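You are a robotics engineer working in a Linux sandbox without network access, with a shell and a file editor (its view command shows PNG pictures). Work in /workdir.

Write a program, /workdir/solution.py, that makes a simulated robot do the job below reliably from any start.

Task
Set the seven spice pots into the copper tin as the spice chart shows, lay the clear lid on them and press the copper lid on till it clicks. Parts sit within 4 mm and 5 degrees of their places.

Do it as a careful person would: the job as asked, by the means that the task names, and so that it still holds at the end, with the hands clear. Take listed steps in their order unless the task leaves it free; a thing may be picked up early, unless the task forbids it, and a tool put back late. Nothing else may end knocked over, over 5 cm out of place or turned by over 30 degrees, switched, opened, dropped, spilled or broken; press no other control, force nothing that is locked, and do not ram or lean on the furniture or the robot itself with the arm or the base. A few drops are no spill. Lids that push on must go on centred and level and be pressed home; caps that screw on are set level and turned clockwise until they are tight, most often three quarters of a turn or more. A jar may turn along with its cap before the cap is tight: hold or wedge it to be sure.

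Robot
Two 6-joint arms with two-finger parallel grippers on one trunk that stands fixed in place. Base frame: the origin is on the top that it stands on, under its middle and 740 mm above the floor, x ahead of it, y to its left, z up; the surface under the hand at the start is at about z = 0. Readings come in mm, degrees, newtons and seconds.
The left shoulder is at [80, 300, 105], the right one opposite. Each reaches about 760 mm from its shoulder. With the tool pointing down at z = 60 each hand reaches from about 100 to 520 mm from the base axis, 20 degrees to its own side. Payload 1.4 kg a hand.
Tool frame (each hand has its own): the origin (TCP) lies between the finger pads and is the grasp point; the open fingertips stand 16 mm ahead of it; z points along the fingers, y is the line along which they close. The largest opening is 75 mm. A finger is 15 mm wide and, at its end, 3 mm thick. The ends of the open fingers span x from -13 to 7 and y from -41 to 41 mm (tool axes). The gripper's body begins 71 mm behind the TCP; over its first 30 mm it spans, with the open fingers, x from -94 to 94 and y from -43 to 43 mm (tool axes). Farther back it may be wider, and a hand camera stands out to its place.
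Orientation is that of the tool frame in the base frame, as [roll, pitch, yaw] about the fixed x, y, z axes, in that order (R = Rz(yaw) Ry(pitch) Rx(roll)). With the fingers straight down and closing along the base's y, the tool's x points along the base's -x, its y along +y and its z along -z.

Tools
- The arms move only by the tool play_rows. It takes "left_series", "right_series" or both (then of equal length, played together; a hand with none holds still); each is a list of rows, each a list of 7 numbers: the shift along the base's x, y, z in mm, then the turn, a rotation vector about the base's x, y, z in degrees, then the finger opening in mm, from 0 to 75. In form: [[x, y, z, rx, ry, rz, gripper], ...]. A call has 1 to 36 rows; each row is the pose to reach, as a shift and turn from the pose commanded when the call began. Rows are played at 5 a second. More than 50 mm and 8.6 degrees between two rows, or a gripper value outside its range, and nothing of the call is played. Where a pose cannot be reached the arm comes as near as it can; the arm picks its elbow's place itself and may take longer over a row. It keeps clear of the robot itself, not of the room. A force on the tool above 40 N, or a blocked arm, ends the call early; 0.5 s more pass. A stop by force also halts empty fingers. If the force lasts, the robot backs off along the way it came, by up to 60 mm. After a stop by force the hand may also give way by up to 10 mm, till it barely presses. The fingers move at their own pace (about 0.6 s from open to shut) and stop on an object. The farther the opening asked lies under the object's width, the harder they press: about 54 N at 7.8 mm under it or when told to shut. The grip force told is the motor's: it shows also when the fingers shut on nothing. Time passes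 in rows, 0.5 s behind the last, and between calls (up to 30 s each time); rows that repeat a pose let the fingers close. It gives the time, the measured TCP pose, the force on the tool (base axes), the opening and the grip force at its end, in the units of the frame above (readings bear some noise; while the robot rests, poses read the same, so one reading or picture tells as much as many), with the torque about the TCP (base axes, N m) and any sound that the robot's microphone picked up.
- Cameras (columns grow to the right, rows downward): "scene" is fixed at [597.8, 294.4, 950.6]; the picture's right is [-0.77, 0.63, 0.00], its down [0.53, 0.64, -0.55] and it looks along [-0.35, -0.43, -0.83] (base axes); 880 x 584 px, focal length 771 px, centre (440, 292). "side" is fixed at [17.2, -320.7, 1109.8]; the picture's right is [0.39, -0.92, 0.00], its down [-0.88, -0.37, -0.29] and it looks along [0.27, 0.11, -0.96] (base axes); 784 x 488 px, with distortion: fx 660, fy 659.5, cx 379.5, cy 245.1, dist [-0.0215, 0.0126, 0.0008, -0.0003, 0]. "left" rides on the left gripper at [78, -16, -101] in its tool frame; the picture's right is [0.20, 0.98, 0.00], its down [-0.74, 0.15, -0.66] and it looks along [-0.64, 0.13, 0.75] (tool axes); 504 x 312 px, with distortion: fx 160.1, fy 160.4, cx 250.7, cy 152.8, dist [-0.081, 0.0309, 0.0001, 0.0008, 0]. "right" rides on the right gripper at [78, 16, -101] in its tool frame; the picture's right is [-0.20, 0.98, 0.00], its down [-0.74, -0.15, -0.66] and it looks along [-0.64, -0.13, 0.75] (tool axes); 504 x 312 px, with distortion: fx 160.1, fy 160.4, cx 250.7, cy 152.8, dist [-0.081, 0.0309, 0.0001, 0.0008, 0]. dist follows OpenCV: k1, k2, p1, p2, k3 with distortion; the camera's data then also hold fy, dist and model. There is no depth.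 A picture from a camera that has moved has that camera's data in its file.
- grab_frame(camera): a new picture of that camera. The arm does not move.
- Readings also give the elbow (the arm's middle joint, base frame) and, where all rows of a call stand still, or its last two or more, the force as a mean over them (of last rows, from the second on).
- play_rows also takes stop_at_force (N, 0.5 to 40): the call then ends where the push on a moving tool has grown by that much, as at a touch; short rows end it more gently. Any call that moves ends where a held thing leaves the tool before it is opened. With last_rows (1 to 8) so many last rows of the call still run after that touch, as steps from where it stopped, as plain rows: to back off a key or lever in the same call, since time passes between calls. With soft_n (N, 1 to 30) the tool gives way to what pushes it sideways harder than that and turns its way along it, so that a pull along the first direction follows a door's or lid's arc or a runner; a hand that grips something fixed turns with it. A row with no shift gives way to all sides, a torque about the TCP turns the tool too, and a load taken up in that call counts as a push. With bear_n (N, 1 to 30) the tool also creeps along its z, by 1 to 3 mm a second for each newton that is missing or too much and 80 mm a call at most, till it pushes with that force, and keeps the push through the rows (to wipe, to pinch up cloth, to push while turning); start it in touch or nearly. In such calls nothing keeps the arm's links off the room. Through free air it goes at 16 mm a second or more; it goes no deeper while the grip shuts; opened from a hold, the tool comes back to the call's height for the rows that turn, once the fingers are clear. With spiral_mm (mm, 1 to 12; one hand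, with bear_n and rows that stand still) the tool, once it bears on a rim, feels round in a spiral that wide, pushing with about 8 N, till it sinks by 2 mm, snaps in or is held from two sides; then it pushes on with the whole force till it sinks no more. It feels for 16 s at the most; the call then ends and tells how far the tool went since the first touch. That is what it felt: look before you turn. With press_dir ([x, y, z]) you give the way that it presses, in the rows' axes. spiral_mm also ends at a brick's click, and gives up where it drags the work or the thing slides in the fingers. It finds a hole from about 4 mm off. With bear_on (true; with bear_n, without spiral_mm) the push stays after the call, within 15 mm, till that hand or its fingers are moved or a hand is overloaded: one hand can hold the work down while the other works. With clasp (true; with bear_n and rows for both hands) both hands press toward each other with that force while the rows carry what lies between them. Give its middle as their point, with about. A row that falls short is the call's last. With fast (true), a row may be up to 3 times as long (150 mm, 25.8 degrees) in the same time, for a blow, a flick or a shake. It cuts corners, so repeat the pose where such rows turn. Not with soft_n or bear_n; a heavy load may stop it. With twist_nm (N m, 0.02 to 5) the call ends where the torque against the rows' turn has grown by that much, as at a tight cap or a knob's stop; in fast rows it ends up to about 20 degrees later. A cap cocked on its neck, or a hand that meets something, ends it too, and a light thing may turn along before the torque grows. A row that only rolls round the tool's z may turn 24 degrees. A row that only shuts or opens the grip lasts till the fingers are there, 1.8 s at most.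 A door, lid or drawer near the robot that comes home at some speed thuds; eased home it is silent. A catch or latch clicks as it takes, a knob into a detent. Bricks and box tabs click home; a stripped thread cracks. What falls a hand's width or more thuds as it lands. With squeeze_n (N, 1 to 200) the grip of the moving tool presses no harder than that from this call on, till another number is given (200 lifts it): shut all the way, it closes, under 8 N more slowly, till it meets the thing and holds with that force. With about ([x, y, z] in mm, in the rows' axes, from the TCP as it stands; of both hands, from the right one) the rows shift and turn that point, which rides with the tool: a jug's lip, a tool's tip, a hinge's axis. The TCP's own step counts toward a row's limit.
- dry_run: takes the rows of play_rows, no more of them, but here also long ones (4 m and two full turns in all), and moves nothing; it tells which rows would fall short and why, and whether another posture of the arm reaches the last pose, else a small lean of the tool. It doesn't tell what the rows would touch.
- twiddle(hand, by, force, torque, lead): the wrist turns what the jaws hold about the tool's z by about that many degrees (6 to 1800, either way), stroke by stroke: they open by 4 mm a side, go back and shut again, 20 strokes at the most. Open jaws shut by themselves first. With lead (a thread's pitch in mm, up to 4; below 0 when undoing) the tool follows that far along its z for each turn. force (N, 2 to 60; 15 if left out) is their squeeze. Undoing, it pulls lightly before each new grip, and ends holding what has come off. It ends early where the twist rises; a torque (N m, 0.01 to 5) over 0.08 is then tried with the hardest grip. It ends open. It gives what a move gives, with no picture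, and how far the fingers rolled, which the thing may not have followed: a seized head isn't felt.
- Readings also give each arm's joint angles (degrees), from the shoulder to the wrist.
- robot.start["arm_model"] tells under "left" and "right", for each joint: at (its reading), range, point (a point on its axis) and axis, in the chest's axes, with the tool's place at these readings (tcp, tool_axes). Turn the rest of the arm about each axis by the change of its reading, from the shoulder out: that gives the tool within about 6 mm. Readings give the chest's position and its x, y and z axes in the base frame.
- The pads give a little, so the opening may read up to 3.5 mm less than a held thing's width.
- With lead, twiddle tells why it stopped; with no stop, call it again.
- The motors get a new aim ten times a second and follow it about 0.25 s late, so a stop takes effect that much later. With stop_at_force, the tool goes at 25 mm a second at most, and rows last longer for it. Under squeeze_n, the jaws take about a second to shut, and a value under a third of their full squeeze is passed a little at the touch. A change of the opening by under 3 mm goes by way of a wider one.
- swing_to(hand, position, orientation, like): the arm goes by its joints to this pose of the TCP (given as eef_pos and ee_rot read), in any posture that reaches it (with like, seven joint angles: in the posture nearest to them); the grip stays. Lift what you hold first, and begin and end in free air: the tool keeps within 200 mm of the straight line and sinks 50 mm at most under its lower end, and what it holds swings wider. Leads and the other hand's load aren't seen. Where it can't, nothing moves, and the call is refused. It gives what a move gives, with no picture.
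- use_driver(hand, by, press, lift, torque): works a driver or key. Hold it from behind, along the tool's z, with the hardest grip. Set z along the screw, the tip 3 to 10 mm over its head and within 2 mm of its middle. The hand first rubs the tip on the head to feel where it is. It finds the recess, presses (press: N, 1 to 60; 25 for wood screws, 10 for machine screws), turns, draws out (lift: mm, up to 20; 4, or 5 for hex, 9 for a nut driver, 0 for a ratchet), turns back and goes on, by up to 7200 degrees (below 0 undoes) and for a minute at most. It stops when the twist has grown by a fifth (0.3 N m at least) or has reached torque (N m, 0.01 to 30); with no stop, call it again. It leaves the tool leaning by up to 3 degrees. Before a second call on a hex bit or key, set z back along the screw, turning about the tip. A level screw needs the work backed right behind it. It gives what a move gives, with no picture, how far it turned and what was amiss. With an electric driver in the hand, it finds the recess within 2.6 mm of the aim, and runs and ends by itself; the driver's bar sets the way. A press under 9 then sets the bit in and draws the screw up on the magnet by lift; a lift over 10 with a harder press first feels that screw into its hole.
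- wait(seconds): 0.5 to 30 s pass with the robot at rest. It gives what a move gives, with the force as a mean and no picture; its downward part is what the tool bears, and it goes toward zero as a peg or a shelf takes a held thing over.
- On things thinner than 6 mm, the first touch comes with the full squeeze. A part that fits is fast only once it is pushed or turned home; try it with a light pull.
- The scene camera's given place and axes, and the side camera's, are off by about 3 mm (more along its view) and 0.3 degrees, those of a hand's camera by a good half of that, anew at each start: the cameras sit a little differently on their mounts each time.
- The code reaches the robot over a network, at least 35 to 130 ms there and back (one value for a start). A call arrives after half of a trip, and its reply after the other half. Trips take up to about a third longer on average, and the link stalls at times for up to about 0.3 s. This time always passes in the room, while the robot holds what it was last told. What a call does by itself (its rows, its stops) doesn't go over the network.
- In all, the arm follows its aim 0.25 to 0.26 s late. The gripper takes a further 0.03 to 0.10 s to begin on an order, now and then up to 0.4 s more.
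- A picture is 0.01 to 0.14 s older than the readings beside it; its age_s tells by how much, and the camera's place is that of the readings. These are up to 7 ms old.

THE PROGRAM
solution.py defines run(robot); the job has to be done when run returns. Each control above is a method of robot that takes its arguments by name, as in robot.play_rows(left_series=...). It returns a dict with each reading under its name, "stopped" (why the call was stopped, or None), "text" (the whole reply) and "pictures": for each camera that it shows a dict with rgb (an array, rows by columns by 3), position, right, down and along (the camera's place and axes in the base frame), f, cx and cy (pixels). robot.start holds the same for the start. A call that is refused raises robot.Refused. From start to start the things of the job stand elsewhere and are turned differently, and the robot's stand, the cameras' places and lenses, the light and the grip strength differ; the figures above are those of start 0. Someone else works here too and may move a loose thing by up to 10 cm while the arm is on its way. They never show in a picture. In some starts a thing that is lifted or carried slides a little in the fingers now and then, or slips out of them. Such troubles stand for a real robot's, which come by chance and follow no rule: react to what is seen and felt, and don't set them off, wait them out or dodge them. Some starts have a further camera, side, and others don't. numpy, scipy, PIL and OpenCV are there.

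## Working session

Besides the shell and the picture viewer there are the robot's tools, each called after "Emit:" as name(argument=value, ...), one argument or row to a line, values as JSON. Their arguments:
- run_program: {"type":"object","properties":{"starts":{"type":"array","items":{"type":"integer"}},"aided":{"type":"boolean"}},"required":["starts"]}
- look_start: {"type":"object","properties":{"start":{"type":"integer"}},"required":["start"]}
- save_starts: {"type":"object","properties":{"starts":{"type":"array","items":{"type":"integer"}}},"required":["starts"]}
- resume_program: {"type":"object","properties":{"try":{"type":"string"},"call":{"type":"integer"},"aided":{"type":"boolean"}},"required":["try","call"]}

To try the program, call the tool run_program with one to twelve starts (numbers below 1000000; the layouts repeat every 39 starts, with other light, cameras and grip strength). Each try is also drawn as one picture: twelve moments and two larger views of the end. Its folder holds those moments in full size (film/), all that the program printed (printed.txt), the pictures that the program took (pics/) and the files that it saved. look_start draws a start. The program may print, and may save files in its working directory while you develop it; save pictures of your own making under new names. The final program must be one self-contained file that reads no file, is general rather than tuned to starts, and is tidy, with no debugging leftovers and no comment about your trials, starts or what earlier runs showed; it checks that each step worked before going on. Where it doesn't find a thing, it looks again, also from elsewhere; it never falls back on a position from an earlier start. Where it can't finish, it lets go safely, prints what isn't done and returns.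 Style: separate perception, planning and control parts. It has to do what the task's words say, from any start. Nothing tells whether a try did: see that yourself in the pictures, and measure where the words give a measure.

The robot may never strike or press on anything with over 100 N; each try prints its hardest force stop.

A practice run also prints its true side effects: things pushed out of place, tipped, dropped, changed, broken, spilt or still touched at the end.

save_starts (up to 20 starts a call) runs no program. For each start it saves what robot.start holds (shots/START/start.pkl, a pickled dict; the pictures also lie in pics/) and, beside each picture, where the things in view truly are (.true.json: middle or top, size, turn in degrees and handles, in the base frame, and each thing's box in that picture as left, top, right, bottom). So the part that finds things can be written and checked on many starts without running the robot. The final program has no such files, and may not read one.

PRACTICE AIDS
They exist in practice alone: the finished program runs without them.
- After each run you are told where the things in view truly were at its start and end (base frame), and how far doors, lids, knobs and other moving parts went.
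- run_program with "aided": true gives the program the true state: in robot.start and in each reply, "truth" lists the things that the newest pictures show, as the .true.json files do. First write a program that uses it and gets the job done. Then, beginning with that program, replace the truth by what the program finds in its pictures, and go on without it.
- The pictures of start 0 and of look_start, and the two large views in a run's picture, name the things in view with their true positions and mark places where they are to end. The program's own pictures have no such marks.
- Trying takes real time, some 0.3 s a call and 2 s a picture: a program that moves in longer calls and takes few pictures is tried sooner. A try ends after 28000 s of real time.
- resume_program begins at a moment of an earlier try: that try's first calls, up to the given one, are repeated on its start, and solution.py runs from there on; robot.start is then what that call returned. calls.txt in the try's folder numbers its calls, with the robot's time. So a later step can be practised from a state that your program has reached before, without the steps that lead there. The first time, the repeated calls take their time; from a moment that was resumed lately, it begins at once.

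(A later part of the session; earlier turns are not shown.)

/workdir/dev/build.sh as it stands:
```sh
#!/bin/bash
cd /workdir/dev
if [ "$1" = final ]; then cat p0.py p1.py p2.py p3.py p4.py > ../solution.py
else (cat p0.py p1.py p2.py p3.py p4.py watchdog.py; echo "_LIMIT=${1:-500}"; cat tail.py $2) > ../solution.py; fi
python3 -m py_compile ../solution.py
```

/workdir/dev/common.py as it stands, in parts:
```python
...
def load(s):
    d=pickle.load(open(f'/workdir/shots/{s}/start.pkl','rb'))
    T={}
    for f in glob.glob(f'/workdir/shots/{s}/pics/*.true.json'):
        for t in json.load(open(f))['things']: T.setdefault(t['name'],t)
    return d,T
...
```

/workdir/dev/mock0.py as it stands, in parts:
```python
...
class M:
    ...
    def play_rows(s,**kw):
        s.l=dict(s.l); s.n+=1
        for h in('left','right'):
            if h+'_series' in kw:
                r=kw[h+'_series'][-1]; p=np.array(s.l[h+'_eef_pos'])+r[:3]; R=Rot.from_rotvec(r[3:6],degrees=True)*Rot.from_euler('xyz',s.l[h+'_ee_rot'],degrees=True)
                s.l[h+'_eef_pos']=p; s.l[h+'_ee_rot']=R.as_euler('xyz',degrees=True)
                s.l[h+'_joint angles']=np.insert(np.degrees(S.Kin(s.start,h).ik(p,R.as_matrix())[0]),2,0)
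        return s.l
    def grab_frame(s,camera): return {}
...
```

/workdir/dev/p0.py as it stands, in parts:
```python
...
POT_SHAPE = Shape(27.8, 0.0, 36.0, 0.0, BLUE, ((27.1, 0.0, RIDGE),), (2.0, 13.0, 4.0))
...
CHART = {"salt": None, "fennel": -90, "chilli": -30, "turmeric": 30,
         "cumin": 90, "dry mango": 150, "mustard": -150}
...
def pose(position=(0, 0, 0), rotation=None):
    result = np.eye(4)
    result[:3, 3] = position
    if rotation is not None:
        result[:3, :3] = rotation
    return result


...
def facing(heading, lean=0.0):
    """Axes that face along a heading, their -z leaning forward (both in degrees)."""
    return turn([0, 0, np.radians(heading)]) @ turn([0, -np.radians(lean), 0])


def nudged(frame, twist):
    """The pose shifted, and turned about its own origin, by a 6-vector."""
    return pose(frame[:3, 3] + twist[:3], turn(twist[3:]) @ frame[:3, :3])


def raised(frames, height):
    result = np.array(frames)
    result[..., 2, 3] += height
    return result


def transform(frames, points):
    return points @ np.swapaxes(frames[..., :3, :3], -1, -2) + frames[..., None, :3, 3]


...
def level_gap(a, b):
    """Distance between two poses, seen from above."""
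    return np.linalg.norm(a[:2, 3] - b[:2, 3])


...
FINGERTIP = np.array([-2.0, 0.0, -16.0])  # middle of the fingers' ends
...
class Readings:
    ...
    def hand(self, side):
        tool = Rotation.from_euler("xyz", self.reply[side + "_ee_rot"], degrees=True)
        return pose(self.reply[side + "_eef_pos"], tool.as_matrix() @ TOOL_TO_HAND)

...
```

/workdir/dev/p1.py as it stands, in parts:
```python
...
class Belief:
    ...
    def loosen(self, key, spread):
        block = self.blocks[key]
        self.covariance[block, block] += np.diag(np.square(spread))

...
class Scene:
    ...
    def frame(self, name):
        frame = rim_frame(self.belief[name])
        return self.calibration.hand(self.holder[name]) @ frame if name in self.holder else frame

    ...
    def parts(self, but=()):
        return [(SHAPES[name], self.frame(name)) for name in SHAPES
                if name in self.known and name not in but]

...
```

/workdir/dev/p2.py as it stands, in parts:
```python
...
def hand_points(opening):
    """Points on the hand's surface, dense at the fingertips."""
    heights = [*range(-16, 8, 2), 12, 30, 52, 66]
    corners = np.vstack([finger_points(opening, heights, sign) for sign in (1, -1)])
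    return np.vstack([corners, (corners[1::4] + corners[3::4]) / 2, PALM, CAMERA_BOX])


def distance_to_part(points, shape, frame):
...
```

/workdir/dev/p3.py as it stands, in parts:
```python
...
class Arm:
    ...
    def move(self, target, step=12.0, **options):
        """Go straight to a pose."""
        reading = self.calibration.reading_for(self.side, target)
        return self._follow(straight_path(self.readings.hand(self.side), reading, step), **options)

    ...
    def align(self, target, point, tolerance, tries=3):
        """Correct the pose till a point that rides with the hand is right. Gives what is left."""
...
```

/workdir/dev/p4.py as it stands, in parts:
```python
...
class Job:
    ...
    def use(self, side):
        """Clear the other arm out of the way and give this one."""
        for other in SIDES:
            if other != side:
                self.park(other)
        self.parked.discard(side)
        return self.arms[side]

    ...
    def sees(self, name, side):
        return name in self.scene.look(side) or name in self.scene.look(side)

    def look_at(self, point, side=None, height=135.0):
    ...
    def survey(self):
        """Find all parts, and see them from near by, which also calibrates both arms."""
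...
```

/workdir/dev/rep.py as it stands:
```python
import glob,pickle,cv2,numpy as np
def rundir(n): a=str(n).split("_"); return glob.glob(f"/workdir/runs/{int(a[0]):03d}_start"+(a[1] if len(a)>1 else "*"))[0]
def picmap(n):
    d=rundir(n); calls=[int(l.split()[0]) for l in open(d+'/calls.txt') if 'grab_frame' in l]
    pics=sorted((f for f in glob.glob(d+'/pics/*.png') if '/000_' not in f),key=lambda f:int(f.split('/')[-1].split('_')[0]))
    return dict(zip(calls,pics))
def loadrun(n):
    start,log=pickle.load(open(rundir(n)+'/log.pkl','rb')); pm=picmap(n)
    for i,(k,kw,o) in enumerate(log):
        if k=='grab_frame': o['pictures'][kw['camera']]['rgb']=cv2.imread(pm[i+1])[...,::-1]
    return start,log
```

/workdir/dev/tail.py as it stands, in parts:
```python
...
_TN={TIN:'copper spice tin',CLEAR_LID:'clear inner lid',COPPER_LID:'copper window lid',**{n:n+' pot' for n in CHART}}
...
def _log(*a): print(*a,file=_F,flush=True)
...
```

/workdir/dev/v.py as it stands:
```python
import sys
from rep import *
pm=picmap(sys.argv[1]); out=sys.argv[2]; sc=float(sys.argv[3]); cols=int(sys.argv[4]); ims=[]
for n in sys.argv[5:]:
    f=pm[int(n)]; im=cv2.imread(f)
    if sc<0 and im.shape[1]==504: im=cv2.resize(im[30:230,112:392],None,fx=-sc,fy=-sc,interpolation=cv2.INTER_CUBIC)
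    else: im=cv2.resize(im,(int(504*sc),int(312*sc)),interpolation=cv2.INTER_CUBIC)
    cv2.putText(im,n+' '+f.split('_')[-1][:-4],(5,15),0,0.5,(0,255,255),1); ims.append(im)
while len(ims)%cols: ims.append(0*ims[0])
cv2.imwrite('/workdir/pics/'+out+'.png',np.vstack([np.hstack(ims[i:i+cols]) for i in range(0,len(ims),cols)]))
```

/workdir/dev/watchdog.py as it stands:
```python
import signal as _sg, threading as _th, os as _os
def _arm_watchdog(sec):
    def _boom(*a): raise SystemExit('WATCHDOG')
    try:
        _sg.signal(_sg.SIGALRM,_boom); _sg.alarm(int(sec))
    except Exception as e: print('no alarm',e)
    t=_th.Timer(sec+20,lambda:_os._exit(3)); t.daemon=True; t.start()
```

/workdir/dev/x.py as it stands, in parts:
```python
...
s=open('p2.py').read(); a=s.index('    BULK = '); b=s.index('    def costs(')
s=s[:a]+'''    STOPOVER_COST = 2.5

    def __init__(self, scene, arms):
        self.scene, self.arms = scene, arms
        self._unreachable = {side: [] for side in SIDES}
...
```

```bash
cd /workdir/runs/014_start10; sed -n 211,290p log.txt | cut -c1-250
```

```text
PLAN mustard [ 337.5 -168.5   46.    -0.     0.1] right cost 1.6 lean 28 open 74 q [ 34.  13. 108.  65. 118. 102.] 
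  208 t260.8 l n10 [ 39.3 322.7  86.    5.6 -14.2  11.9  75. ] [281.3, 342.0, 193.0] F [0.6, -0.4, 1.5] w 75.0 
  209 t263.3 r n9 [ 60.9 266.6 -86.8 -10.   -8.6 -33.4  73.6] [336.0, -157.3, 95.8] F [-1.1, -1.3, 0.0] w 74.7 
  210 look right cop,mus 
  212 t265.1 r n4 [  0.8  -2.1 -28.4  -0.6  -0.1  -0.3  73.6] [335.9, -158.9, 68.5] F [-0.6, 0.7, 1.1] w 74.7 
  213 look right mus 
  214 t267.1 r n6 [  1.2  -0.7 -22.8  -0.3  -0.3   0.1  73.6] stop16.0 [336.5, -160.1, 45.8] F [-0.1, -0.4, 1.1] w 74.7 
  215 t268.8 r n2 [0. 0. 0. 0. 0. 0. 0.] [336.8, -160.1, 45.2] F [0.2, -0.4, 1.9] w 54.2 
  216 t271.1 r n8 [ 0.  -0.7 60.2  0.  -0.  -0.   0. ] [336.3, -160.1, 104.0] F [0.2, 0.4, -1.5] w 54.2 
  217 look right cop,mus  held [ 5.8  0.1 -6.8 30.1 -0.3] off [ 102.5 -142.4   54.7] tilt 1.1 ERR [ 0.3 -1.8 -0.3] ttilt 0
  218 t275.1 r n16 [-104.   133.6    4.5    0.4   -0.3   96.     0. ] [232.6, -29.9, 107.5] F [-2.0, -2.2, -1.0] w 54.2 
  219 look right cum,dry,fen,mus,tin  held [ 5.9  0.1 -6.7 30.  -0. ] off [-0.7 -2.7 54.7] tilt 0.4 ERR [ 1.  -0.8 -0.3] ttilt 1
  221 t276.7 r n3 [ 0.3  3.1 -6.7 -0.   0.4  0.3  0. ] stop16.0 [233.5, -26.6, 102.3] F [-1.6, -0.7, 0.7] w 54.2 
  222 look right cum,dry,fen,mus,tin  held [ 6.   0.1 -6.7 30.1  0.2] off [ 0.6  0.5 49.8] tilt 0.2 ERR [ 1.3 -0.6 -0.2] ttilt 1
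  223 t278.0 r n2 [-0.9 -0.2 -1.5  0.1  0.1  0.1  0. ] [232.4, -26.2, 101.2] F [-0.2, -0.5, 0.0] w 54.2 
  224 t279.2 r n3 [-0.  -0.5 -9.7  0.1 -0.4 -0.1  0. ] stop16.0 [232.1, -26.6, 92.0] F [-0.4, -0.5, 0.0] w 54.2 
  225 look right cum,dry,fen,mus,tin  held [ 5.8  0.2 -6.9 30.2  0.2] off [-0.8  0.6 39.2] tilt 0.4 ERR [ 1.7 -0.5 -0.8] ttilt 1
  226 t281.2 r n5 [  0.3  -0.  -19.4  -0.   -0.4  -0.2   0. ] stop16.0 [231.9, -26.9, 72.2] F [0.7, -0.3, 0.4] w 54.2 
  227 look right mus  held [ 5.8  0.3 -7.  30.4  0.2] off [-0.8  0.  19.4] tilt 0.2 ERR [ 0.8 -0.1 -0.6] ttilt 1
  228 t283.0 r n5 [  0.3   0.5 -15.5   0.2  -0.1  -0.1   0. ] stop16.0 [232.5, -25.6, 57.5] F [0.7, 0.0, 0.5] w 54.2 
  229 look right mus  held [ 5.7  0.3 -7.1 30.4  0.2] off [-0.1  1.1  4.7] tilt 0.1 ERR [ 0.5 -0.1 -1.3] ttilt 1
  230 t284.4 r n3 [-0.4 -0.7 -5.8  0.1 -0.  -0.1  0. ] stop16.0 [232.1, -26.3, 52.1] F [0.0, 0.3, 1.9] w 54.2 
  231 t285.5 r n2 [ 0.   0.   0.   0.   0.   0.  60.6] [233.7, -25.9, 51.6] F [-0.1, 1.1, 0.8] w 60.1 
  232 t287.3 r n6 [ 0.1 -0.3 22.1  0.  -0.   0.  60.6] [233.3, -25.8, 72.1] F [0.8, 0.2, -1.2] w 60.1 
  233 t288.7 r n4 [ 0.1 -0.4 28.6 -0.   0.   0.  75. ] [233.6, -25.5, 101.5] F [0.0, -0.7, -1.0] w 75.0 
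  234 look right chi,cum,dry,fen,mus,sal,tin,tur 
LETGO mustard sal[ 0.3  0.8 -1. ] fen[ 2.5 -0.5 -0.7] chi[ 0.1 -2.1 -0.9] tur[ 1.7 -2.5 -0.9] cum[ 0.9  1.  -0.9] dry[ 0.7  3.2 -0.8] mus[-0.1  0.9 -1. ] tin [284.2   1.8  56.8]
  235 t291.3 r n8 [ 78.8  23.8   4.7  -5.   29.7 -40.3  75. ] [313.8, -2.6, 106.7] F [1.4, 1.2, 1.2] w 75.0 
  236 look right chi,cop,cum,dry,fen,mus,sal,tin,tur 
PLAN dry mango [234.7  34.4  49.9   0.    0. ] left cost 5.8 lean 28 open 74 q [ 61.  -3. 125.  33. 104.  28.] 
  237 t298.7 r n13 [ -41.1 -421.6   73.3   -5.9  -13.   -20.7   75. ] [270.8, -425.4, 177.2] F [-1.6, 0.9, -1.2] w 75.0 
  238 t301.4 l n10 [ -54.5 -319.7  -78.8   -6.   -14.2  -40.8   73.6] [225.8, 23.6, 113.6] F [-1.1, 1.9, -1.8] w 75.0 
  239 look left chi,cum,dry,fen,mus,tin,tur 
  241 t303.2 l n4 [  1.5  -1.5 -26.1   0.2  -0.5   0.3  73.6] [226.6, 20.4, 86.7] F [-0.7, 2.0, -1.4] w 75.0 
  242 look left cum,dry,mus,sal 
  243 t305.3 l n6 [  0.3   0.8 -21.3  -0.    0.2   0.1  73.6] stop16.0 [230.3, 18.2, 75.3] F [-1.7, 1.9, 1.7] w 75.0 ['stopped in row 6 (left hand): the force on the tool changed by as much as was asked']
  244 t306.7 l n4 [ 0.2  0.5 30.1 -0.  -0.   0.  73.6] [229.6, 19.3, 102.7] F [-0.2, 0.3, -1.6] w 75.0 
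SETBACK the fingers did not get down to it
PLAN dry mango [235.   34.4  50.    0.    0. ] right cost 6.0 lean 28 open 74 q [ 70.  27.  87.  71. 118. 101.] 
  245 t311.5 l n2 [ 0.1  0.2 11.2 -0.   0.   0.  73.6] [231.0, 18.8, 113.9] F [0.1, -0.2, -0.9] w 75.0 
  246 t314.1 l n10 [ 49.2 321.9  74.9   6.   15.5  40.4  73.6] [280.7, 341.9, 190.2] F [1.4, 0.6, 0.6] w 75.0 
  247 t317.6 r n14 [-41.5 467.  -78.4  -6.4 -11.6   2.5  73.6] [231.9, 43.2, 98.0] F [-0.9, -3.4, -0.6] w 75.0 
  248 look right chi,cum,dry,fen,mus,tin,tur 
  250 t319.2 r n3 [ -1.4  -2.  -23.8  -0.4  -0.2  -0.1  73.6] [229.3, 39.6, 75.7] F [-0.1, 1.4, 1.3] w 75.0 
  251 look right cum,dry,mus 
  252 t320.4 r n2 [ 1.1  1.5 -1.5  0.2 -0.2  0.1 73.6] [229.7, 40.6, 73.9] F [-1.3, -2.1, 0.3] w 75.0 
  253 t322.2 r n6 [  0.7   1.2 -22.   -0.   -0.1   0.1  73.6] stop16.0 [230.1, 41.0, 55.0] F [0.0, -1.0, 4.7] w 75.0 
  254 t323.3 r n2 [ 0.3  0.7 -2.7  0.2  0.3  0.2 73.6] [231.4, 40.0, 52.7] F [0.1, -0.9, 7.1] w 75.0 
  255 t324.3 r n2 [-0.9  1.6 -0.7  0.3  0.7 -0.  73.6] [231.6, 40.0, 52.6] F [-1.0, -1.2, 9.3] w 74.7 
  256 t325.4 r n2 [-1.   1.6 -0.6  0.4  0.6  0.1 73.6] [231.3, 40.2, 52.5] F [0.4, -0.8, 8.2] w 74.7 
  257 t327.1 r n2 [0. 0. 0. 0. 0. 0. 0.] [230.6, 42.0, 50.2] F [-0.7, -3.4, 1.4] w 54.6 
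  258 t329.1 r n7 [ 0.3 -1.1 56.2  0.   0.  -0.   0. ] [229.8, 44.0, 102.1] F [-0.7, -0.9, -2.0] w 54.6 
  259 look right cum,dry,mus,tin  held [ 6.1  0.  -6.3 30.   0.1] off [ 0.7  6.4 49.6] tilt 0.9 ERR [ 1.1 -1.3 -1.4] ttilt 1
  260 t330.4 r n2 [-0.8 -6.6  5.6 -0.6 -0.7  0.6  0. ] [227.4, 39.4, 107.1] F [-0.1, 2.0, 0.2] w 54.6 
  261 look right cum,dry,mus,tin  held [ 6.  -0.  -6.4 30.1  0.2] off [-1.2  1.9 54.5] tilt 0.8 ERR [ 1.1 -0.9 -1.5] ttilt 1
  263 t332.0 r n3 [ 1.2 -1.7 -6.6 -0.5 -0.7 -0.   0. ] stop16.0 [227.2, 36.6, 101.4] F [1.0, 2.7, 0.8] w 54.6 
  264 look right cum,dry,mus,tin,tur  held [ 6.1 -0.  -6.3 30.1  0.2] off [-1.3 -1.3 49.2] tilt 0.4 ERR [ 1.2 -0.3 -0.8] ttilt 1
  265 t333.3 r n2 [ 1.1  1.1 -1.   0.3 -0.2 -0.2  0. ] [227.2, 37.4, 101.1] F [-0.5, -2.2, -1.3] w 54.6 
  266 t334.3 r n2 [ 1.1  0.5 -0.8  0.1 -0.1 -0.2  0. ] [229.0, 38.4, 99.9] F [1.3, 3.8, -0.5] w 54.6 
  267 t335.6 r n3 [-0.5 -0.3 -8.7 -0.   0.1  0.1  0. ] stop16.0 [229.8, 38.8, 91.3] F [-0.5, 2.4, -0.2] w 54.6 
  268 look right cum,dry,mus,tin  held [ 6.  -0.  -6.3 29.9  0.1] off [ 0.7  0.9 39.2] tilt 0.2 ERR [ 1.4 -1.  -0.8] ttilt 0
  269 t336.8 r n2 [-0.6 -0.8 -0.1 -0.1  0.1  0.2  0. ] [229.8, 38.4, 91.2] F [0.9, 2.0, 0.5] w 54.6 
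  270 t337.9 r n2 [-0.6 -0.4 -0.1 -0.1  0.1  0.2  0. ] [229.1, 37.0, 90.4] F [0.7, 2.3, -0.2] w 54.6 
  271 t339.5 r n5 [ -0.2   1.3 -18.3   0.1   0.1  -0.2   0. ] stop16.0 [228.3, 38.5, 74.6] F [-0.3, 0.6, 0.5] w 54.6 
  272 look right cum,dry,mus  held [ 5.9 -0.1 -6.4 30.1  0.2] off [-0.5  0.2 22.8] tilt 0.1 ERR [ 1.1 -0.8 -1.2] ttilt 0
  273 t340.7 r n2 [ 0.4 -0.  -2.4  0.   0.1 -0.4  0. ] [228.9, 37.3, 72.6] F [-0.7, 0.4, 0.9] w 54.6 
  274 t341.7 r n2 [-0.1  1.  -0.7  0.1  0.  -0.1  0. ] [228.5, 37.8, 71.3] F [-0.8, -1.9, -0.5] w 54.6 
  275 t343.4 r n5 [  0.2   1.  -15.5   0.2  -0.   -0.1   0. ] stop16.0 [229.6, 38.6, 56.8] F [0.1, -0.7, -0.3] w 54.6 
  276 look right dry  held [ 5.8 -0.1 -6.5 29.8  0.2] off [ 0.9 -0.2  5. ] tilt 0.4 ERR [ 1.7 -2.1 -1. ] ttilt 0
  277 t344.6 r n2 [-0.8  0.2 -0.8  0.   0.4  0.   0. ] [229.9, 39.1, 54.4] F [0.0, 0.8, 0.8] w 54.6 
  278 t345.6 r n2 [-1.  -0.2  1.2  0.3  0.1  0.1  0. ] [229.9, 39.2, 54.7] F [1.3, 2.0, 0.1] w 54.6 
  279 t346.6 r n2 [-1.  -0.3  1.  -0.1  0.3  0.1  0. ] [228.6, 38.7, 56.0] F [-0.1, -1.7, -1.7] w 54.6 
  280 t347.9 r n3 [ 0.   0.2 -5.2 -0.1 -0.   0.1  0. ] stop16.0 [228.4, 38.3, 51.9] F [0.1, 0.8, 0.6] w 54.6 
  281 t349.1 r n2 [ 0.   0.   0.   0.   0.   0.  60.6] [228.2, 38.3, 51.7] F [0.2, 0.0, 0.6] w 60.5 
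  282 t350.9 r n6 [ 0.1 -0.4 22.1  0.  -0.   0.  60.6] [228.8, 39.5, 73.1] F [0.7, 0.8, -0.6] w 60.5 
  283 t352.4 r n4 [ 0.2 -0.5 27.2 -0.  -0.  -0.  75. ] [228.3, 38.6, 99.0] F [-0.1, 0.9, -0.6] w 75.0 
  284 look right chi,cum,dry,fen,mus,tin,tur 
LETGO dry mango sal[ 0.8 -0.2 -0.8] fen[ 3.1 -1.6 -0.8] chi[ 0.8 -2.9 -1. ] tur[ 2.5 -3.3 -1. ] cum[ 6.3 -2.3 -1. ] dry[-0.8 -0.5 -0.8] mus[ 1.7 -2.5 -0.3] tin [284.    2.4  56.7]
  285 t355.9 r n12 [25.8 -4.9  4.6 -3.  14.2 78.1 75. ] [253.0, 35.2, 106.4] F [-1.3, -1.5, -0.7] w 75.0 
  286 t358.7 r n11 [ 23.5  -4.5   4.2 -13.    0.7  71.1  75. ] [275.5, 30.2, 109.8] F [1.0, 1.2, 0.7] w 75.0 
```

```bash
cd /workdir/dev; cat > e5.py <<'E'

def _probe(j):
    j.survey(); sc=j.scene
    def room(n):
        f=sc.frame(n)
        return min(level_gap(f,g)-s.radius for s,g in sc.parts(but=[n]))-100*(not 200<f[0,3]<400)
    name=max(CHART,key=room); print(name,room(name),sc.frame(name)[:3,3])
    side='left' if sc.frame(name)[1,3]>0 else 'right'; arm=j.use(side); out=[]
    f=sc.frame(name); head=np.degrees(np.arctan2(*(f[:2,3]-j.planner.arms[side].base)[::-1]))
    j.look_at(f[:3,3],side,110)
    for lean,depth in ((0,6),(0,11),(28,6),(28,11)):
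        R=facing(head,lean)
        for phi in (0,180,30,210,60,240,90,270,120,300,150,330):
            f=sc.frame(name); d=facing(head+phi)[:,0]
            hs=np.array([pose(f[:3,3]-d*r-[0,0,depth]-R@FINGERTIP,R) for r in np.arange(25,70,.25)])
            pts=hand_points(10.)
            gap=distance_to_part(transform(hs,pts),POT_SHAPE,f).min(-1)
            i=np.argmax(gap>0); h=hs[i]
            arm.opening=10.
            a=nudged(h,np.r_[-9*d,0,0,0]); b=nudged(h,np.r_[5*d,0,0,0])
            arm.move(raised(a,depth+12),20); arm.move(a,8); arm.align(a,FINGERTIP,2,1)
            t0=np.array(j.robot.truth[_TN[name]]['centre'])
            arm.move(b,2); hb=arm.hand()
            arm.move(raised(a,depth+12),10)
            arm.opening=75.
            arm.move(pose(f[:3,3]+[0,0,20]-R@FINGERTIP,R),20)
            sc.belief.loosen(name,[4,4,0,0,0]); j.sees(name,side)
            t1=np.array(j.robot.truth[_TN[name]]['centre'])
            g=sc.frame(name); g2=pose(f[:3,3]+t1-t0)
            tip=transform(hb,FINGERTIP[None])[0]
            rel=facing(head).T@(g[:3,3]-tip)
            out.append((lean,depth,phi,rel,facing(head).T@(g2[:3,3]-tip),np.linalg.inv(hb)@g))
            _log('PROBE',lean,depth,phi,rel,facing(head).T@(t1-t0),*[round(distance_to_part(transform(hb,pts),POT_SHAPE,x).min(),1) for x in (g,g2)])
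            _pk.dump(out,open('probe.pkl','wb'))
Job.carry_out=_probe
E
./build.sh 500 e5.py
```

```text
(no output)
```

Emit:
run_program(
  starts=[10,29],
  aided=true,
)

```text
start 10: the program ran to its end; ended at 452 s after 320 calls; force stops 0; side effects: none; picture: runs/015_start10/film.png
truly, at the start (base frame, mm): copper spice tin middle [290.0, 0.0, 33.0], turned -90.0 degrees; salt pot middle [118.0, -109.0, 18.0], turned 0.0 degrees; turmeric pot middle [372.0, 150.0, 28.0], turned -90.0 degrees; chilli pot middle [432.0, 63.0, 28.0], turned 90.0 degrees; fennel pot middle [126.0, 42.0, 18.0], turned -98.0 degrees; mustard pot middle [343.0, -170.0, 28.0], turned 108.0 degrees; dry mango pot middle [118.0, 181.0, 18.0], turned -91.0 degrees; cumin pot middle [437.0, -171.0, 28.0], turned 116.0 degrees; clear inner lid middle [323.0, 351.0, 19.0], turned 11.0 degrees; copper window lid middle [326.0, -333.0, 32.0], turned 2.0 degrees; saffron napkin middle [596.0, 391.0, 18.0], its own corners [[677.0, 476.0, 1.0], [582.0, 444.0, 1.0], [526.0, 393.0, 1.0], [648.0, 309.0, 2.0]], 30% lying open; red checked tea towel middle [409.0, -545.0, 27.0], its own corners [[535.0, -581.0, 5.0], [433.0, -544.0, 1.0], [270.0, -505.0, 3.0], [407.0, -472.0, 1.0]], 18% lying open; teak board middle [330.0, 0.0, 5.0], turned -90.0 degrees; spice chart middle [620.0, -51.0, 133.0], turned -90.0 degrees
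truly, at the end (base frame, mm): copper spice tin middle [290.0, 0.0, 33.0], turned -90.0 degrees; salt pot middle [118.0, -109.0, 18.0], turned 0.0 degrees; turmeric pot middle [373.0, 136.0, 28.0], turned -89.0 degrees; chilli pot middle [454.0, -4.0, 28.0], turned 84.0 degrees; fennel pot middle [126.0, 42.0, 18.0], turned -98.0 degrees; mustard pot middle [343.0, -170.0, 28.0], turned 108.0 degrees; dry mango pot middle [118.0, 181.0, 18.0], turned -91.0 degrees; cumin pot middle [437.0, -171.0, 28.0], turned 116.0 degrees; clear inner lid middle [323.0, 351.0, 19.0], turned 11.0 degrees; copper window lid middle [326.0, -333.0, 32.0], turned 2.0 degrees; red checked tea towel middle [409.0, -545.0, 27.0], its own corners [[535.0, -581.0, 5.0], [433.0, -544.0, 1.0], [270.0, -505.0, 3.0], [407.0, -472.0, 1.0]], 18% lying open; saffron napkin middle [596.0, 391.0, 18.0], its own corners [[677.0, 476.0, 1.0], [582.0, 444.0, 1.0], [526.0, 393.0, 1.0], [648.0, 309.0, 2.0]], 30% lying open; teak board middle [330.0, 0.0, 5.0], turned -90.0 degrees
turmeric 78.1242433683324 [365.9 151.5  45.9]
real 331 cpu 14

start 29: the program ran to its end; ended at 475 s after 367 calls; force stops 0; side effects: none; picture: runs/015_start29/film.png
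truly, at the start (base frame, mm): copper spice tin middle [282.0, 110.0, 33.0], turned -90.0 degrees; salt pot middle [136.0, 164.0, 24.0], turned 5.0 degrees; turmeric pot middle [438.0, 287.0, 28.0], turned -153.0 degrees; chilli pot middle [400.0, -48.0, 28.0], turned 2.0 degrees; fennel pot middle [366.0, 425.0, 28.0], turned -29.0 degrees; mustard pot middle [160.0, -92.0, 28.0], turned -171.0 degrees; dry mango pot middle [296.0, 243.0, 28.0], turned -87.0 degrees; cumin pot middle [439.0, 160.0, 28.0], turned 164.0 degrees; clear inner lid middle [227.0, 443.0, 19.0], turned 179.0 degrees; copper window lid middle [299.0, -195.0, 32.0], turned -90.0 degrees; red checked tea towel middle [409.0, -445.0, 27.0], its own corners [[535.0, -481.0, 5.0], [433.0, -444.0, 1.0], [270.0, -405.0, 3.0], [407.0, -372.0, 1.0]], 18% lying open; teak board middle [322.0, 110.0, 5.0], turned -90.0 degrees; saffron napkin middle [596.0, 491.0, 18.0], its own corners [[681.0, 576.0, 1.0], [582.0, 544.0, 1.0], [523.0, 492.0, 2.0], [648.0, 410.0, 3.0]], 29% lying open; spice chart middle [609.0, 27.0, 133.0], turned -90.0 degrees
truly, at the end (base frame, mm): copper spice tin middle [282.0, 110.0, 33.0], turned -90.0 degrees; salt pot middle [136.0, 164.0, 24.0], turned 5.0 degrees; turmeric pot middle [438.0, 287.0, 28.0], turned -153.0 degrees; chilli pot middle [379.0, -102.0, 28.0], turned 17.0 degrees; fennel pot middle [366.0, 425.0, 28.0], turned -29.0 degrees; mustard pot middle [160.0, -92.0, 28.0], turned -171.0 degrees; dry mango pot middle [296.0, 243.0, 28.0], turned -87.0 degrees; cumin pot middle [439.0, 160.0, 28.0], turned 164.0 degrees; clear inner lid middle [228.0, 443.0, 19.0], turned 179.0 degrees; copper window lid middle [297.0, -193.0, 32.0], turned -92.0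 degrees; red checked tea towel middle [409.0, -445.0, 27.0], its own corners [[535.0, -481.0, 5.0], [433.0, -444.0, 1.0], [270.0, -405.0, 3.0], [407.0, -372.0, 1.0]], 18% lying open; teak board middle [322.0, 110.0, 5.0], turned -90.0 degrees; saffron napkin middle [596.0, 491.0, 18.0], its own corners [[681.0, 576.0, 1.0], [582.0, 544.0, 1.0], [523.0, 492.0, 2.0], [648.0, 410.0, 3.0]], 29% lying open
chilli 85.46964982016269 [395.1 -52.3  45.9]
real 366 cpu 15
```

```bash
cd /workdir/runs; paste <(grep PROBE 015_start10/log.txt | cut -c7-) <(grep PROBE 015_start29/log.txt | cut -d' ' -f5-) | column -t -s$'\t'; sed -n 26,40p 015_start29/log.txt | cut -c1-200
```

```text
  24 look left cum,dry,sal,tin,tur 
  25 t40.2 l n11 [318.2 145.1  -2.9  -6.8 -10.9  66.2  75. ] [464.9, 283.2, 136.8] F [-3.5, 0.1, -1.6] w 74.9 
  26 look left cum,fen,tur 
  27 t42.5 l n7 [-137.8 -166.   -10.7    4.1   12.   -35.8   75. ] [328.6, 118.2, 124.0] F [-0.1, -0.6, 0.7] w 74.9 
  28 look left cop,dry,tin,tur 
  29 look scene chi,dry,fen,mus,sal,tin,tur 
  30 look side cop,cum,dry,fen,mus,tin,tur 
  31 t45.2 l n6 [-139.6  -81.4    4.4   -0.5   -0.   -30.4   75. ] [186.4, 36.7, 127.8] F [0.7, -1.7, 0.2] w 74.9 
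  32 look left cum,tin 
  33 t47.5 l n8 [240.4   8.5  -1.   -9.7  -7.5  30.3  75. ] [428.8, 46.6, 129.5] F [-3.4, 2.3, -1.4] w 74.9 
  34 look left chi,cop,cum 
  35 t50.5 l n11 [-72.9 345.   -5.3   3.   13.   53.5  75. ] [356.1, 389.5, 122.1] F [-2.4, -0.9, -1.0] w 74.9 
  36 look left cum,fen,tur 
  37 look scene chi,cum,dry,fen,mus,sal,tin,tur 
  38 look side cop,cum,dry,fen,mus,tin,tur bash: column: command not found
```

```bash
cd /workdir/runs; paste -d'|' <(grep PROBE 015_start10/log.txt | cut -c7-) <(grep PROBE 015_start29/log.txt | cut -d' ' -f5-) | tr -s ' '
```

```text
0 6 0 [39.7 -1.1 6.2] [ 4.5 -0.1 0. ] 1.7 1.7|[38.7 -0.2 5.1] [ 3.6 -0.2 0. ] 1.3 2.3
0 6 180 [-31.7 -0.7 10.4] [-4.5 0.1 0. ] -0.8 -0.9|[-58.5 -3.1 0.1] [-26. -3.2 0. ] 25.7 26.8
0 6 30 [34.7 20.9 6. ] [1.8 0.9 0. ] -0.0 -0.0|[35.3 21.8 5.2] [3.2 2.6 0. ] 0.8 0.8
0 6 210 [-29. -19.4 8.1] [-1.8 -0.9 0. ] -1.8 -2.2|[-32.3 -20.3 6.3] [-4.8 -1.4 0. ] 1.6 0.7
0 6 60 [17.4 33.4 5.8] [0.5 1.3 0. ] -1.8 -1.8|[17.7 33.9 4.8] [0.6 0.8 0. ] -0.8 -1.7
0 6 240 [-17.5 -32.5 7.5] [-0.9 -0.4 0. ] -1.5 -1.6|[-17.2 -34.2 5.8] [-1. -3. 0.] 0.2 -0.5
0 6 90 [-0.7 34.8 7.5] [0. 2.2 0. ] -1.8 -2.4|[-0.2 34.5 5.7] [-0.2 1.4 0. ] -1.7 -2.1
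0 6 270 [ 0.6 -37.1 9.2] [ 0.4 -5.4 0. ] -0.4 -0.5|[ -2.7 -36.7 5.6] [-0.8 -4.4 0. ] 0.1 -0.2
0 6 120 [-17.6 31.2 6.9] [-0.9 1.8 0. ] -2.2 -1.9|[-18.6 31. 6.7] [-0.2 1.4 0. ] -1.8 -2.0
0 6 300 [ 18.4 -34.8 6.1] [ 1.3 -2.7 0. ] -0.2 -0.2|[ 18.4 -34. 3.4] [ 2. -4. 0.] 0.2 0.5
0 6 150 [-30. 17.6 7.7] [-1.3 0.5 0. ] -1.5 -1.6|[-30.1 20.3 5.8] [-3.8 1.6 0. ] -0.3 0.4
0 6 330 [ 34.8 -21.7 5.6] [ 1.8 -1.4 0. ] 0.3 0.3|[ 34.5 -21.7 5.3] [ 4. -3. 0.] 0.7 0.7
0 11 0 [42.9 0. 10.3] [ 4.5 -0.1 0. ] 1.6 1.6|[41.4 1.2 8.3] [ 3.6 -0.2 0. ] 1.7 1.7
0 11 180 [-31.9 -1. 12.6] [-3.6 0.5 0. ] -0.6 0.3|[-33.2 -1.7 13.7] [-5.6 -0.8 0. ] 0.5 1.0
0 11 30 [37.2 24.1 10.1] [2.7 1.3 0. ] -0.2 -0.1|[45.4 25.4 8.9] [0. 0. 0.] 5.2 5.2
0 11 210 [-29.8 -19.1 14.4] [-2.7 -1.3 0. ] -1.6 -1.2|[-32.8 -18.9 12.1] [-4.8 -1.4 0. ] 1.1 0.2
0 11 60 [18.4 35.3 11.2] [-0.4 0.9 0. ] -1.7 -1.7|[20.4 36.8 12.1] [-0.2 1.4 0. ] -0.5 -1.4
0 11 240 [-17.4 -34. 14.2] [-1.8 -3.1 0. ] -1.6 -1.3|[-19. -34.2 12.9] [-1. -3. 0.] -0.5 -0.6
0 11 90 [-0.9 36. 12.2] [0.5 1.3 0. ] -1.7 -2.1|[-0.2 35.9 12.5] [-0.4 2.8 0. ] -1.9 -2.5
0 11 270 [ -0.5 -37.3 12.4] [-0.5 -3.6 0. ] -0.5 -0.9|[ -1. -37.9 12.4] [-0.2 -3.6 0. ] -0.3 -0.4
0 11 120 [-18.5 32.3 13.8] [-0.9 1.8 0. ] -2.0 -2.3|[-18.2 32.9 12.1] [-1. 2. 0.] -1.6 -1.5
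0 11 300 [ 20.9 -36.4 11.7] [ 0.4 -0.9 0. ] -0.9 -1.3|[ 19.5 -37.8 11.4] [ 0.6 -4.2 0. ] 0.2 0.2
0 11 150 [-29.7 19.4 12.2] [-1.3 0.5 0. ] -1.5 -2.1|[-31.8 19.7 12.8] [-4.6 2.2 0. ] 0.4 0.6
0 11 330 [ 38.9 -24.9 10.6] [ 0.9 -1.8 0. ] 1.3 0.5|[ 39.9 -24.8 11.7] [ 2.6 -3.2 0. ] 0.4 0.3
28 6 0 [33.4 1.1 7.3] [6.3 0.8 0. ] 0.3 2.0|[38.7 0.5 6. ] [0. 0. 0.] 5.5 5.4
28 6 180 [-37.1 -0.1 6.9] [-3.6 0.5 0. ] 0.5 0.7|[-39.2 -2. 5.3] [-6.4 -0.2 0. ] 2.6 2.4
28 6 30 [31.9 18.5 5.3] [4.9 1.3 0. ] 1.0 0.8|[30.5 16.8 5.6] [4.8 1.4 0. ] -0.6 -0.2
28 6 210 [-33.3 -19.6 6.2] [-2.7 -1.3 0. ] -0.9 -0.7|[-36.6 -22.2 6.2] [-5.2 -3.6 0. ] 2.1 2.5
28 6 60 [18.2 31.5 7.7] [0.5 1.3 0. ] -1.3 -1.8|[18.1 31.2 7. ] [0.4 2.2 0. ] -1.6 -2.1
28 6 240 [-20.2 -34.2 6.1] [-0.9 -2.7 0. ] -0.7 -0.5|[-21.4 -35. 6.2] [-1. -3. 0.] 0.3 0.2
28 6 90 [-0.2 35.6 7.6] [0.1 4.5 0. ] -1.1 -1.0|[ 0.2 35.1 6.6] [0.8 4.4 0. ] -1.7 -1.2
28 6 270 [ 1.1 -36.6 8.3] [-0.1 -4.5 0. ] -0.6 -0.1|[ 0.6 -36.3 6.6] [ 1.4 -4.8 0. ] -0.4 -0.1
28 6 120 [-20.3 33.9 6.8] [-0.9 1.8 0. ] -0.9 -1.6|[-21.8 34.4 8. ] [-1.2 3.4 0. ] -0.6 -0.5
28 6 300 [ 17.2 -33.1 6.2] [ 1.7 -3.6 0. ] -0.4 -1.3|[ 18.2 -32.1 6. ] [ 2.6 -3.2 0. ] -0.7 -1.0
28 6 150 [-35.9 19.9 7.5] [-2.7 0.9 0. ] 0.5 0.0|[-36.2 21.3 6.6] [-4.6 2.2 0. ] 1.3 1.1
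28 6 330 [ 32.8 -17.8 6.8] [ 4. -1.4 0. ] 1.1 0.5|[ 30.7 -20.7 6.5] [ 4.6 -2.2 0. ] 0.8 0.6
28 11 0 [34.1 1.5 12.4] [ 3.6 -0.5 0. ] 0.3 0.7|[42.9 1.1 11.4] [0. 0. 0.] 7.9 7.7
28 11 180 [-39.8 -0.2 10.7] [-4.5 0.1 0. ] 1.0 1.4|[-42.8 -1.8 12.1] [-7. -1. 0.] 2.6 3.2
28 11 30 [31. 19.2 11.6] [3.6 1.7 0. ] -1.1 -0.7|[40.2 22.6 11. ] [0. 0. 0.] 7.4 6.9
28 11 210 [-36.1 -22. 12. ] [-2.3 -2.2 0. ] -0.6 -0.3|[-39.7 -23.2 11.7] [-4.6 -2.8 0. ] 2.1 2.1
28 11 60 [18.5 32.4 12.3] [1.4 1.8 0. ] -1.8 -1.8|[16.9 33.4 15.3] [4.8 1.4 0. ] -2.4 -1.5
28 11 240 [-19.8 -36.5 12.2] [-0.5 -1.3 0. ] -1.1 -1.4|[-22.7 -37.4 10.6] [-2. -6. 0.] 0.9 1.2
28 11 90 [-1.5 35.8 11.5] [0. 2.2 0. ] -1.9 -2.3|[ 0.9 35.9 11.6] [0.2 3.6 0. ] -1.8 -0.9
28 11 270 [ 0.2 -37.4 13.6] [ 0.4 -3.1 0. ] -0.7 -0.6|[ 0.4 -37.9 12.6] [ 0. -5. 0.] -0.2 0.4
28 11 120 [-21.1 34.9 12.4] [-0.4 0.9 0. ] -2.0 -2.1|[-21.1 35.8 13. ] [-0.4 2.8 0. ] -1.2 -1.2
28 11 300 [ 19.7 -32.4 11.6] [ 2.2 -2.3 0. ] -1.1 -0.8|[ 19.6 -32.2 11.3] [ 2.6 -3.2 0. ] -1.2 -0.9
28 11 150 [-37.2 21.8 11.5] [-3.5 2.7 0. ] 0.1 0.2|[-38.4 22.8 11.7] [-4.6 2.2 0. ] 0.8 1.4
28 11 330 [ 32.5 -18.3 12.2] [ 1.8 -1.4 0. ] -0.0 -0.7|[ 39.5 -23.2 11.4] [0. 0. 0.] 7.1 7.1
```

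```bash
cd /workdir/dev; cat > tt.py <<'E'
# truth timeline: tt.py RUN a b
import sys,pickle,numpy as np
from rep import *
start,log=pickle.load(open(rundir(sys.argv[1])+'/log.pkl','rb')); a,b=map(int,sys.argv[2:4]); T={}
for i,(k,kw,o) in enumerate(log,1):
    ch=[]
    for t in o.get('truth',[]):
        if 'pot' in t['name'] or 'tin' in t['name']:
            c=np.array(t['centre'])
            if t['name'] in T and np.abs(c-T[t['name']]).max()>0: ch.append(f"{t['name'][:4]}{(c-T[t['name']]).astype(int)}")
            T[t['name']]=c
    if a<=i<=b: print(i,k[:4],len(o.get('truth',[])),*ch)
E
python3 tt.py 14_10 217 236; python3 tt.py 14_5 280 300; sed -n 285,301p ../runs/014_start5/log.txt | cut -c1-220
```

```text
217 grab 14
218 play 13 must[-104  139    0]
219 grab 13
220 dry_ 13
221 play 13 must[ 1  3 -5]
222 grab 13
223 play 13 must[-1  1 -1]
224 play 13 must[-1 -1 -9]
225 grab 13
226 play 13 must[  1  -1 -20]
227 grab 13
228 play 13 must[  1   1 -14]
229 grab 13
230 play 13 must[-1  0 -6]
231 play 13 fenn[ 3 -2  0] dry [2 3 0]
232 play 13
233 play 13
234 grab 13
235 play 13
236 grab 13
280 play 13 must[ 0 -1  0]
281 play 13 must[-1 -1 -2]
282 play 13 must[-1  0 -9]
283 grab 13
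284 play 13 must[1 0 0]
285 play 13 must[  0   1 -17]
286 grab 13
287 play 13 must[  1   0 -16]
288 grab 13
289 play 13 must[ 2  1 -5]
290 play 13 fenn[ 3 -2  0] must[ 0  0 -1] dry [0 5 0]
291 play 13
292 play 13
293 grab 13
294 play 13
295 grab 13
296 play 13
297 grab 13
298 dry_ 13
299 play 13
300 grab 13
  278 t317.0 r n3 [ 3.2  2.5 -6.1  0.5  0.2  0.2  0. ] stop16.0 [231.8, -122.8, 107.2] F [-0.6, -0.3, -0.6] w 53.9 
  279 look right cum,dry,fen,mus,tin  held [ 4.7 -0.3 -6.4 29.3  0.2] off [ 1.3  0.5 50. ] tilt 0.5 ERR [2.  0.5 0. ] ttilt 0
  280 t318.1 r n2 [-1.1 -1.2 -1.8 -0.3  0.3 -0.1  0. ] [231.7, -123.0, 106.1] F [0.1, -0.3, 0.0] w 53.9 
  281 t319.1 r n2 [-1.  -1.1 -0.8 -0.2  0.1 -0.   0. ] [230.6, -124.5, 104.9] F [0.7, 0.6, 0.1] w 53.9 
  282 t320.2 r n3 [-0.2  0.3 -8.8 -0.1 -0.  -0.   0. ] stop16.0 [230.0, -125.1, 95.8] F [1.1, 0.6, 0.8] w 53.9 
  283 look right cum,dry,fen,mus,tin  held [ 4.7 -0.3 -6.4 29.4  0.2] off [-0.5 -2.  38.5] tilt 0.1 ERR [ 2.  -0.1 -0.5] ttilt 1
  284 t321.3 r n2 [ 0.5  0.8  0.4  0.  -0.  -0.   0. ] [230.1, -124.7, 95.5] F [-0.5, -1.0, -0.7] w 53.9 
  285 t322.9 r n5 [  0.3   0.8 -18.2   0.   -0.   -0.1   0. ] stop16.0 [230.4, -122.8, 78.3] F [0.0, 0.2, -0.2] w 53.9 
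  286 look right dry,fen,mus,tin  held [ 4.6 -0.3 -6.5 29.6  0.2] off [-0.1 -0.1 20.8] tilt 0.4 ERR [ 1.4  0.7 -1.2] ttilt 1
  287 t324.6 r n5 [ -0.1  -0.7 -16.8   0.2  -0.4  -0.1   0. ] stop16.0 [231.1, -122.6, 63.0] F [-0.2, -0.3, 1.2] w 53.9 
  288 look right mus  held [ 2.5 -0.1 -5.8 26.6  0.2] off [-1.2 -1.   5.1] tilt 2.4 ERR [ 0.1  0.3 -0.9] ttilt 0
  289 t326.1 r n4 [ 1.4  0.  -6.5 -1.2  2.1  0.1  0. ] stop16.0 [233.7, -122.2, 56.6] F [-1.5, -1.9, 5.3] w 53.9 
  290 t327.3 r n2 [ 0.   0.   0.   0.   0.   0.  60.6] [233.8, -122.6, 55.8] F [-0.7, 0.0, 0.6] w 60.9 
  291 t329.0 r n6 [ 0.2 -0.2 22.  -0.  -0.   0.  60.6] [231.7, -122.8, 78.0] F [0.1, 0.8, -1.5] w 60.9 
  292 t330.4 r n4 [ 0.2 -0.3 26.9  0.  -0.   0.  75. ] [232.5, -123.3, 105.1] F [-1.1, -1.5, -0.3] w 74.9 
  293 look right chi,cum,dry,fen,mus,sal,tin,tur 
LETGO mustard sal[ 1.  -0.7 -0.9] fen[ 4.3 -0.9 -0.6] chi[ 1.6  0.4 -0.9] tur[ 1.3  0.3 -0.8] cum[ 1.3  0.4 -0.7] dry[ 1.   2.8 -0.5] mus[ 2.3 -0.2 -0.8] tin [ 285.6 -102.7   56.7]
```

```bash
cd /workdir/dev; python3 v.py 14_10 out -2.4 2 222 227 229 234
```

```text
(no output)
```

View /workdir/pics/out.png

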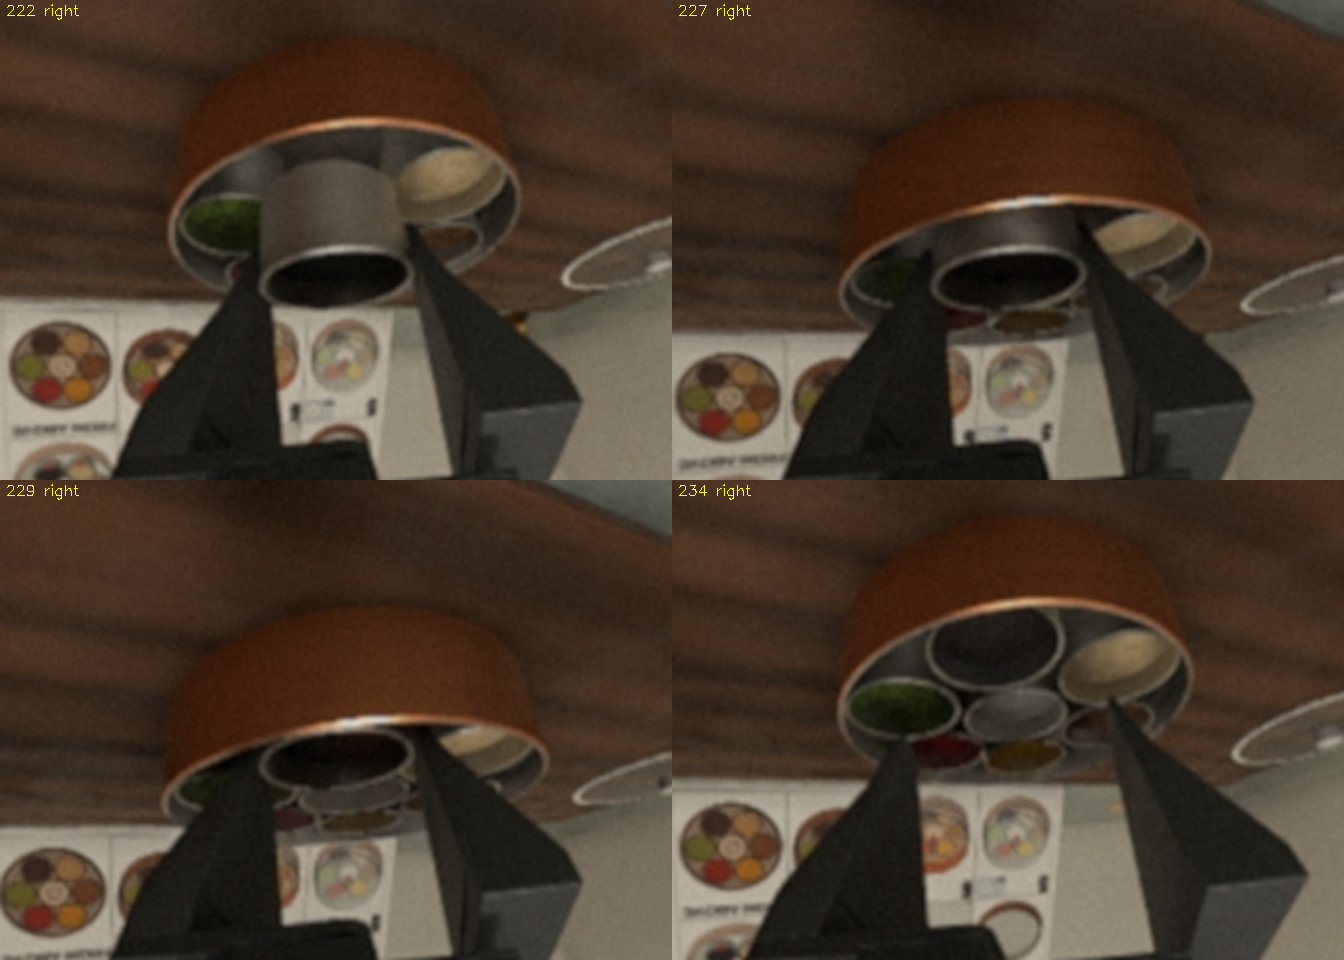

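```bash
cd /workdir; cat > solution.py <<'E'
import numpy as np
def run(robot):
    T={}
    def go(ws,**k):
        o=robot.play_rows(right_series=[[0,0,0,0,0,0,w] for w in ws],**k); ch=[]
        for t in o['truth']:
            c=np.array(t['centre']) if 'centre' in t else np.zeros(3)
            if t['name'] in T and np.abs(c-T[t['name']]).max()>0: ch.append(f"{t['name'][:4]}{(c-T[t['name']]).astype(int)}")
            T[t['name']]=c
        print(ws,k,o['clock'],o['right_gripper_width'],o['right_gripper_force'],ch)
    robot.grab_frame(camera='scene')
    go([0]); go([46]); go([50]); go([57.5]); go([0,0])
    go([57.5]); go([0,0]); go([50,58.5]); go([0,0]); go([58.5]); go([0,0]);go([50,57.5,60.6]); go([0,0]); go([60.6]); go([0,0]); go([60.6,60.6])
E
```

```text
(no output)
```

Emit:
resume_program(
  try="014_start10",
  call=230,
  aided=true,
)

```text
start 10: the program ran to its end; ended at 305 s after 17 calls; force stops 0; side effects: none; picture: runs/016_start10/film.png
truly, at the start (base frame, mm): copper spice tin middle [290.0, 0.0, 33.0], turned -90.0 degrees; salt pot middle [118.0, -109.0, 18.0], turned 0.0 degrees; turmeric pot middle [372.0, 150.0, 28.0], turned -90.0 degrees; chilli pot middle [432.0, 63.0, 28.0], turned 90.0 degrees; fennel pot middle [126.0, 42.0, 18.0], turned -98.0 degrees; mustard pot middle [343.0, -170.0, 28.0], turned 108.0 degrees; dry mango pot middle [118.0, 181.0, 18.0], turned -91.0 degrees; cumin pot middle [437.0, -171.0, 28.0], turned 116.0 degrees; clear inner lid middle [323.0, 351.0, 19.0], turned 11.0 degrees; copper window lid middle [326.0, -333.0, 32.0], turned 2.0 degrees; saffron napkin middle [596.0, 391.0, 18.0], its own corners [[677.0, 476.0, 1.0], [582.0, 444.0, 1.0], [526.0, 393.0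, 1.0], [648.0, 309.0, 2.0]], 30% lying open; red checked tea towel middle [409.0, -545.0, 27.0], its own corners [[535.0, -581.0, 5.0], [433.0, -544.0, 1.0], [270.0, -505.0, 3.0], [407.0, -472.0, 1.0]], 18% lying open; teak board middle [330.0, 0.0, 5.0], turned -90.0 degrees; spice chart middle [620.0, -51.0, 133.0], turned -90.0 degrees
truly, at the end (base frame, mm): copper spice tin middle [291.0, 0.0, 33.0], turned -91.0 degrees; salt pot middle [291.0, 1.0, 32.0], turned -25.0 degrees; turmeric pot middle [343.0, 26.0, 32.0], turned -88.0 degrees; chilli pot middle [342.0, -31.0, 32.0], turned -174.0 degrees; fennel pot middle [293.0, -59.0, 32.0], turned 9.0 degrees; mustard pot middle [240.0, -28.0, 32.0], turned -156.0 degrees; dry mango pot middle [242.0, 33.0, 32.0], turned -74.0 degrees; cumin pot middle [292.0, 59.0, 32.0], turned 148.0 degrees; clear inner lid middle [323.0, 351.0, 19.0], turned 11.0 degrees; copper window lid middle [326.0, -333.0, 32.0], turned 2.0 degrees; teak board middle [330.0, 0.0, 5.0], turned -90.0 degrees; saffron napkin middle [596.0, 391.0, 18.0], its own corners [[677.0, 476.0, 1.0], [582.0, 444.0, 1.0], [526.0, 393.0, 1.0], [648.0, 309.0, 2.0]], 30% lying open; spice chart middle [620.0, -51.0, 133.0], turned -90.0 degrees
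[0] {} 285.4 54.2 54.5 []
[46] {} 286.2 54.2 54.0 ['must[1 0 0]']
[50] {} 287.1 54.2 54.2 []
[57.5] {} 288.1 57.4 0.1 ['fenn[ 3 -2  0]', 'must[-1  0  0]', 'dry [2 3 0]']
[0, 0] {} 289.9 54.2 54.2 []
[57.5] {} 291.2 57.4 0.1 []
[0, 0] {} 292.9 54.2 53.8 ['must[1 0 0]']
[50, 58.5] {} 294.2 58.3 0.0 []
[0, 0] {} 295.4 54.2 54.1 []
[58.5] {} 296.4 58.3 0.1 []
[0, 0] {} 297.6 54.2 53.5 ['chil[1 0 0]']
[50, 57.5, 60.6] {} 299.4 60.1 0.0 []
[0, 0] {} 301.1 54.2 53.8 []
[60.6] {} 302.2 60.5 0.1 []
[0, 0] {} 303.4 54.2 53.9 []
[60.6, 60.6] {} 304.6 60.1 0.1 []
```

```bash
cd /workdir; python3 - <<'E'
s=open('solution.py').read().split("    go([0]); go([46])")[0]
open('/tmp/head.py','w').write(s)
open('solution.py','w').write(s+"""    go([0]); go([0,0],squeeze_n=3); go([53]); go([56.1]); go([59.2]); go([62.3]); go([66]); go([70]); go([75])
""")
E
```

```text
(no output)
```

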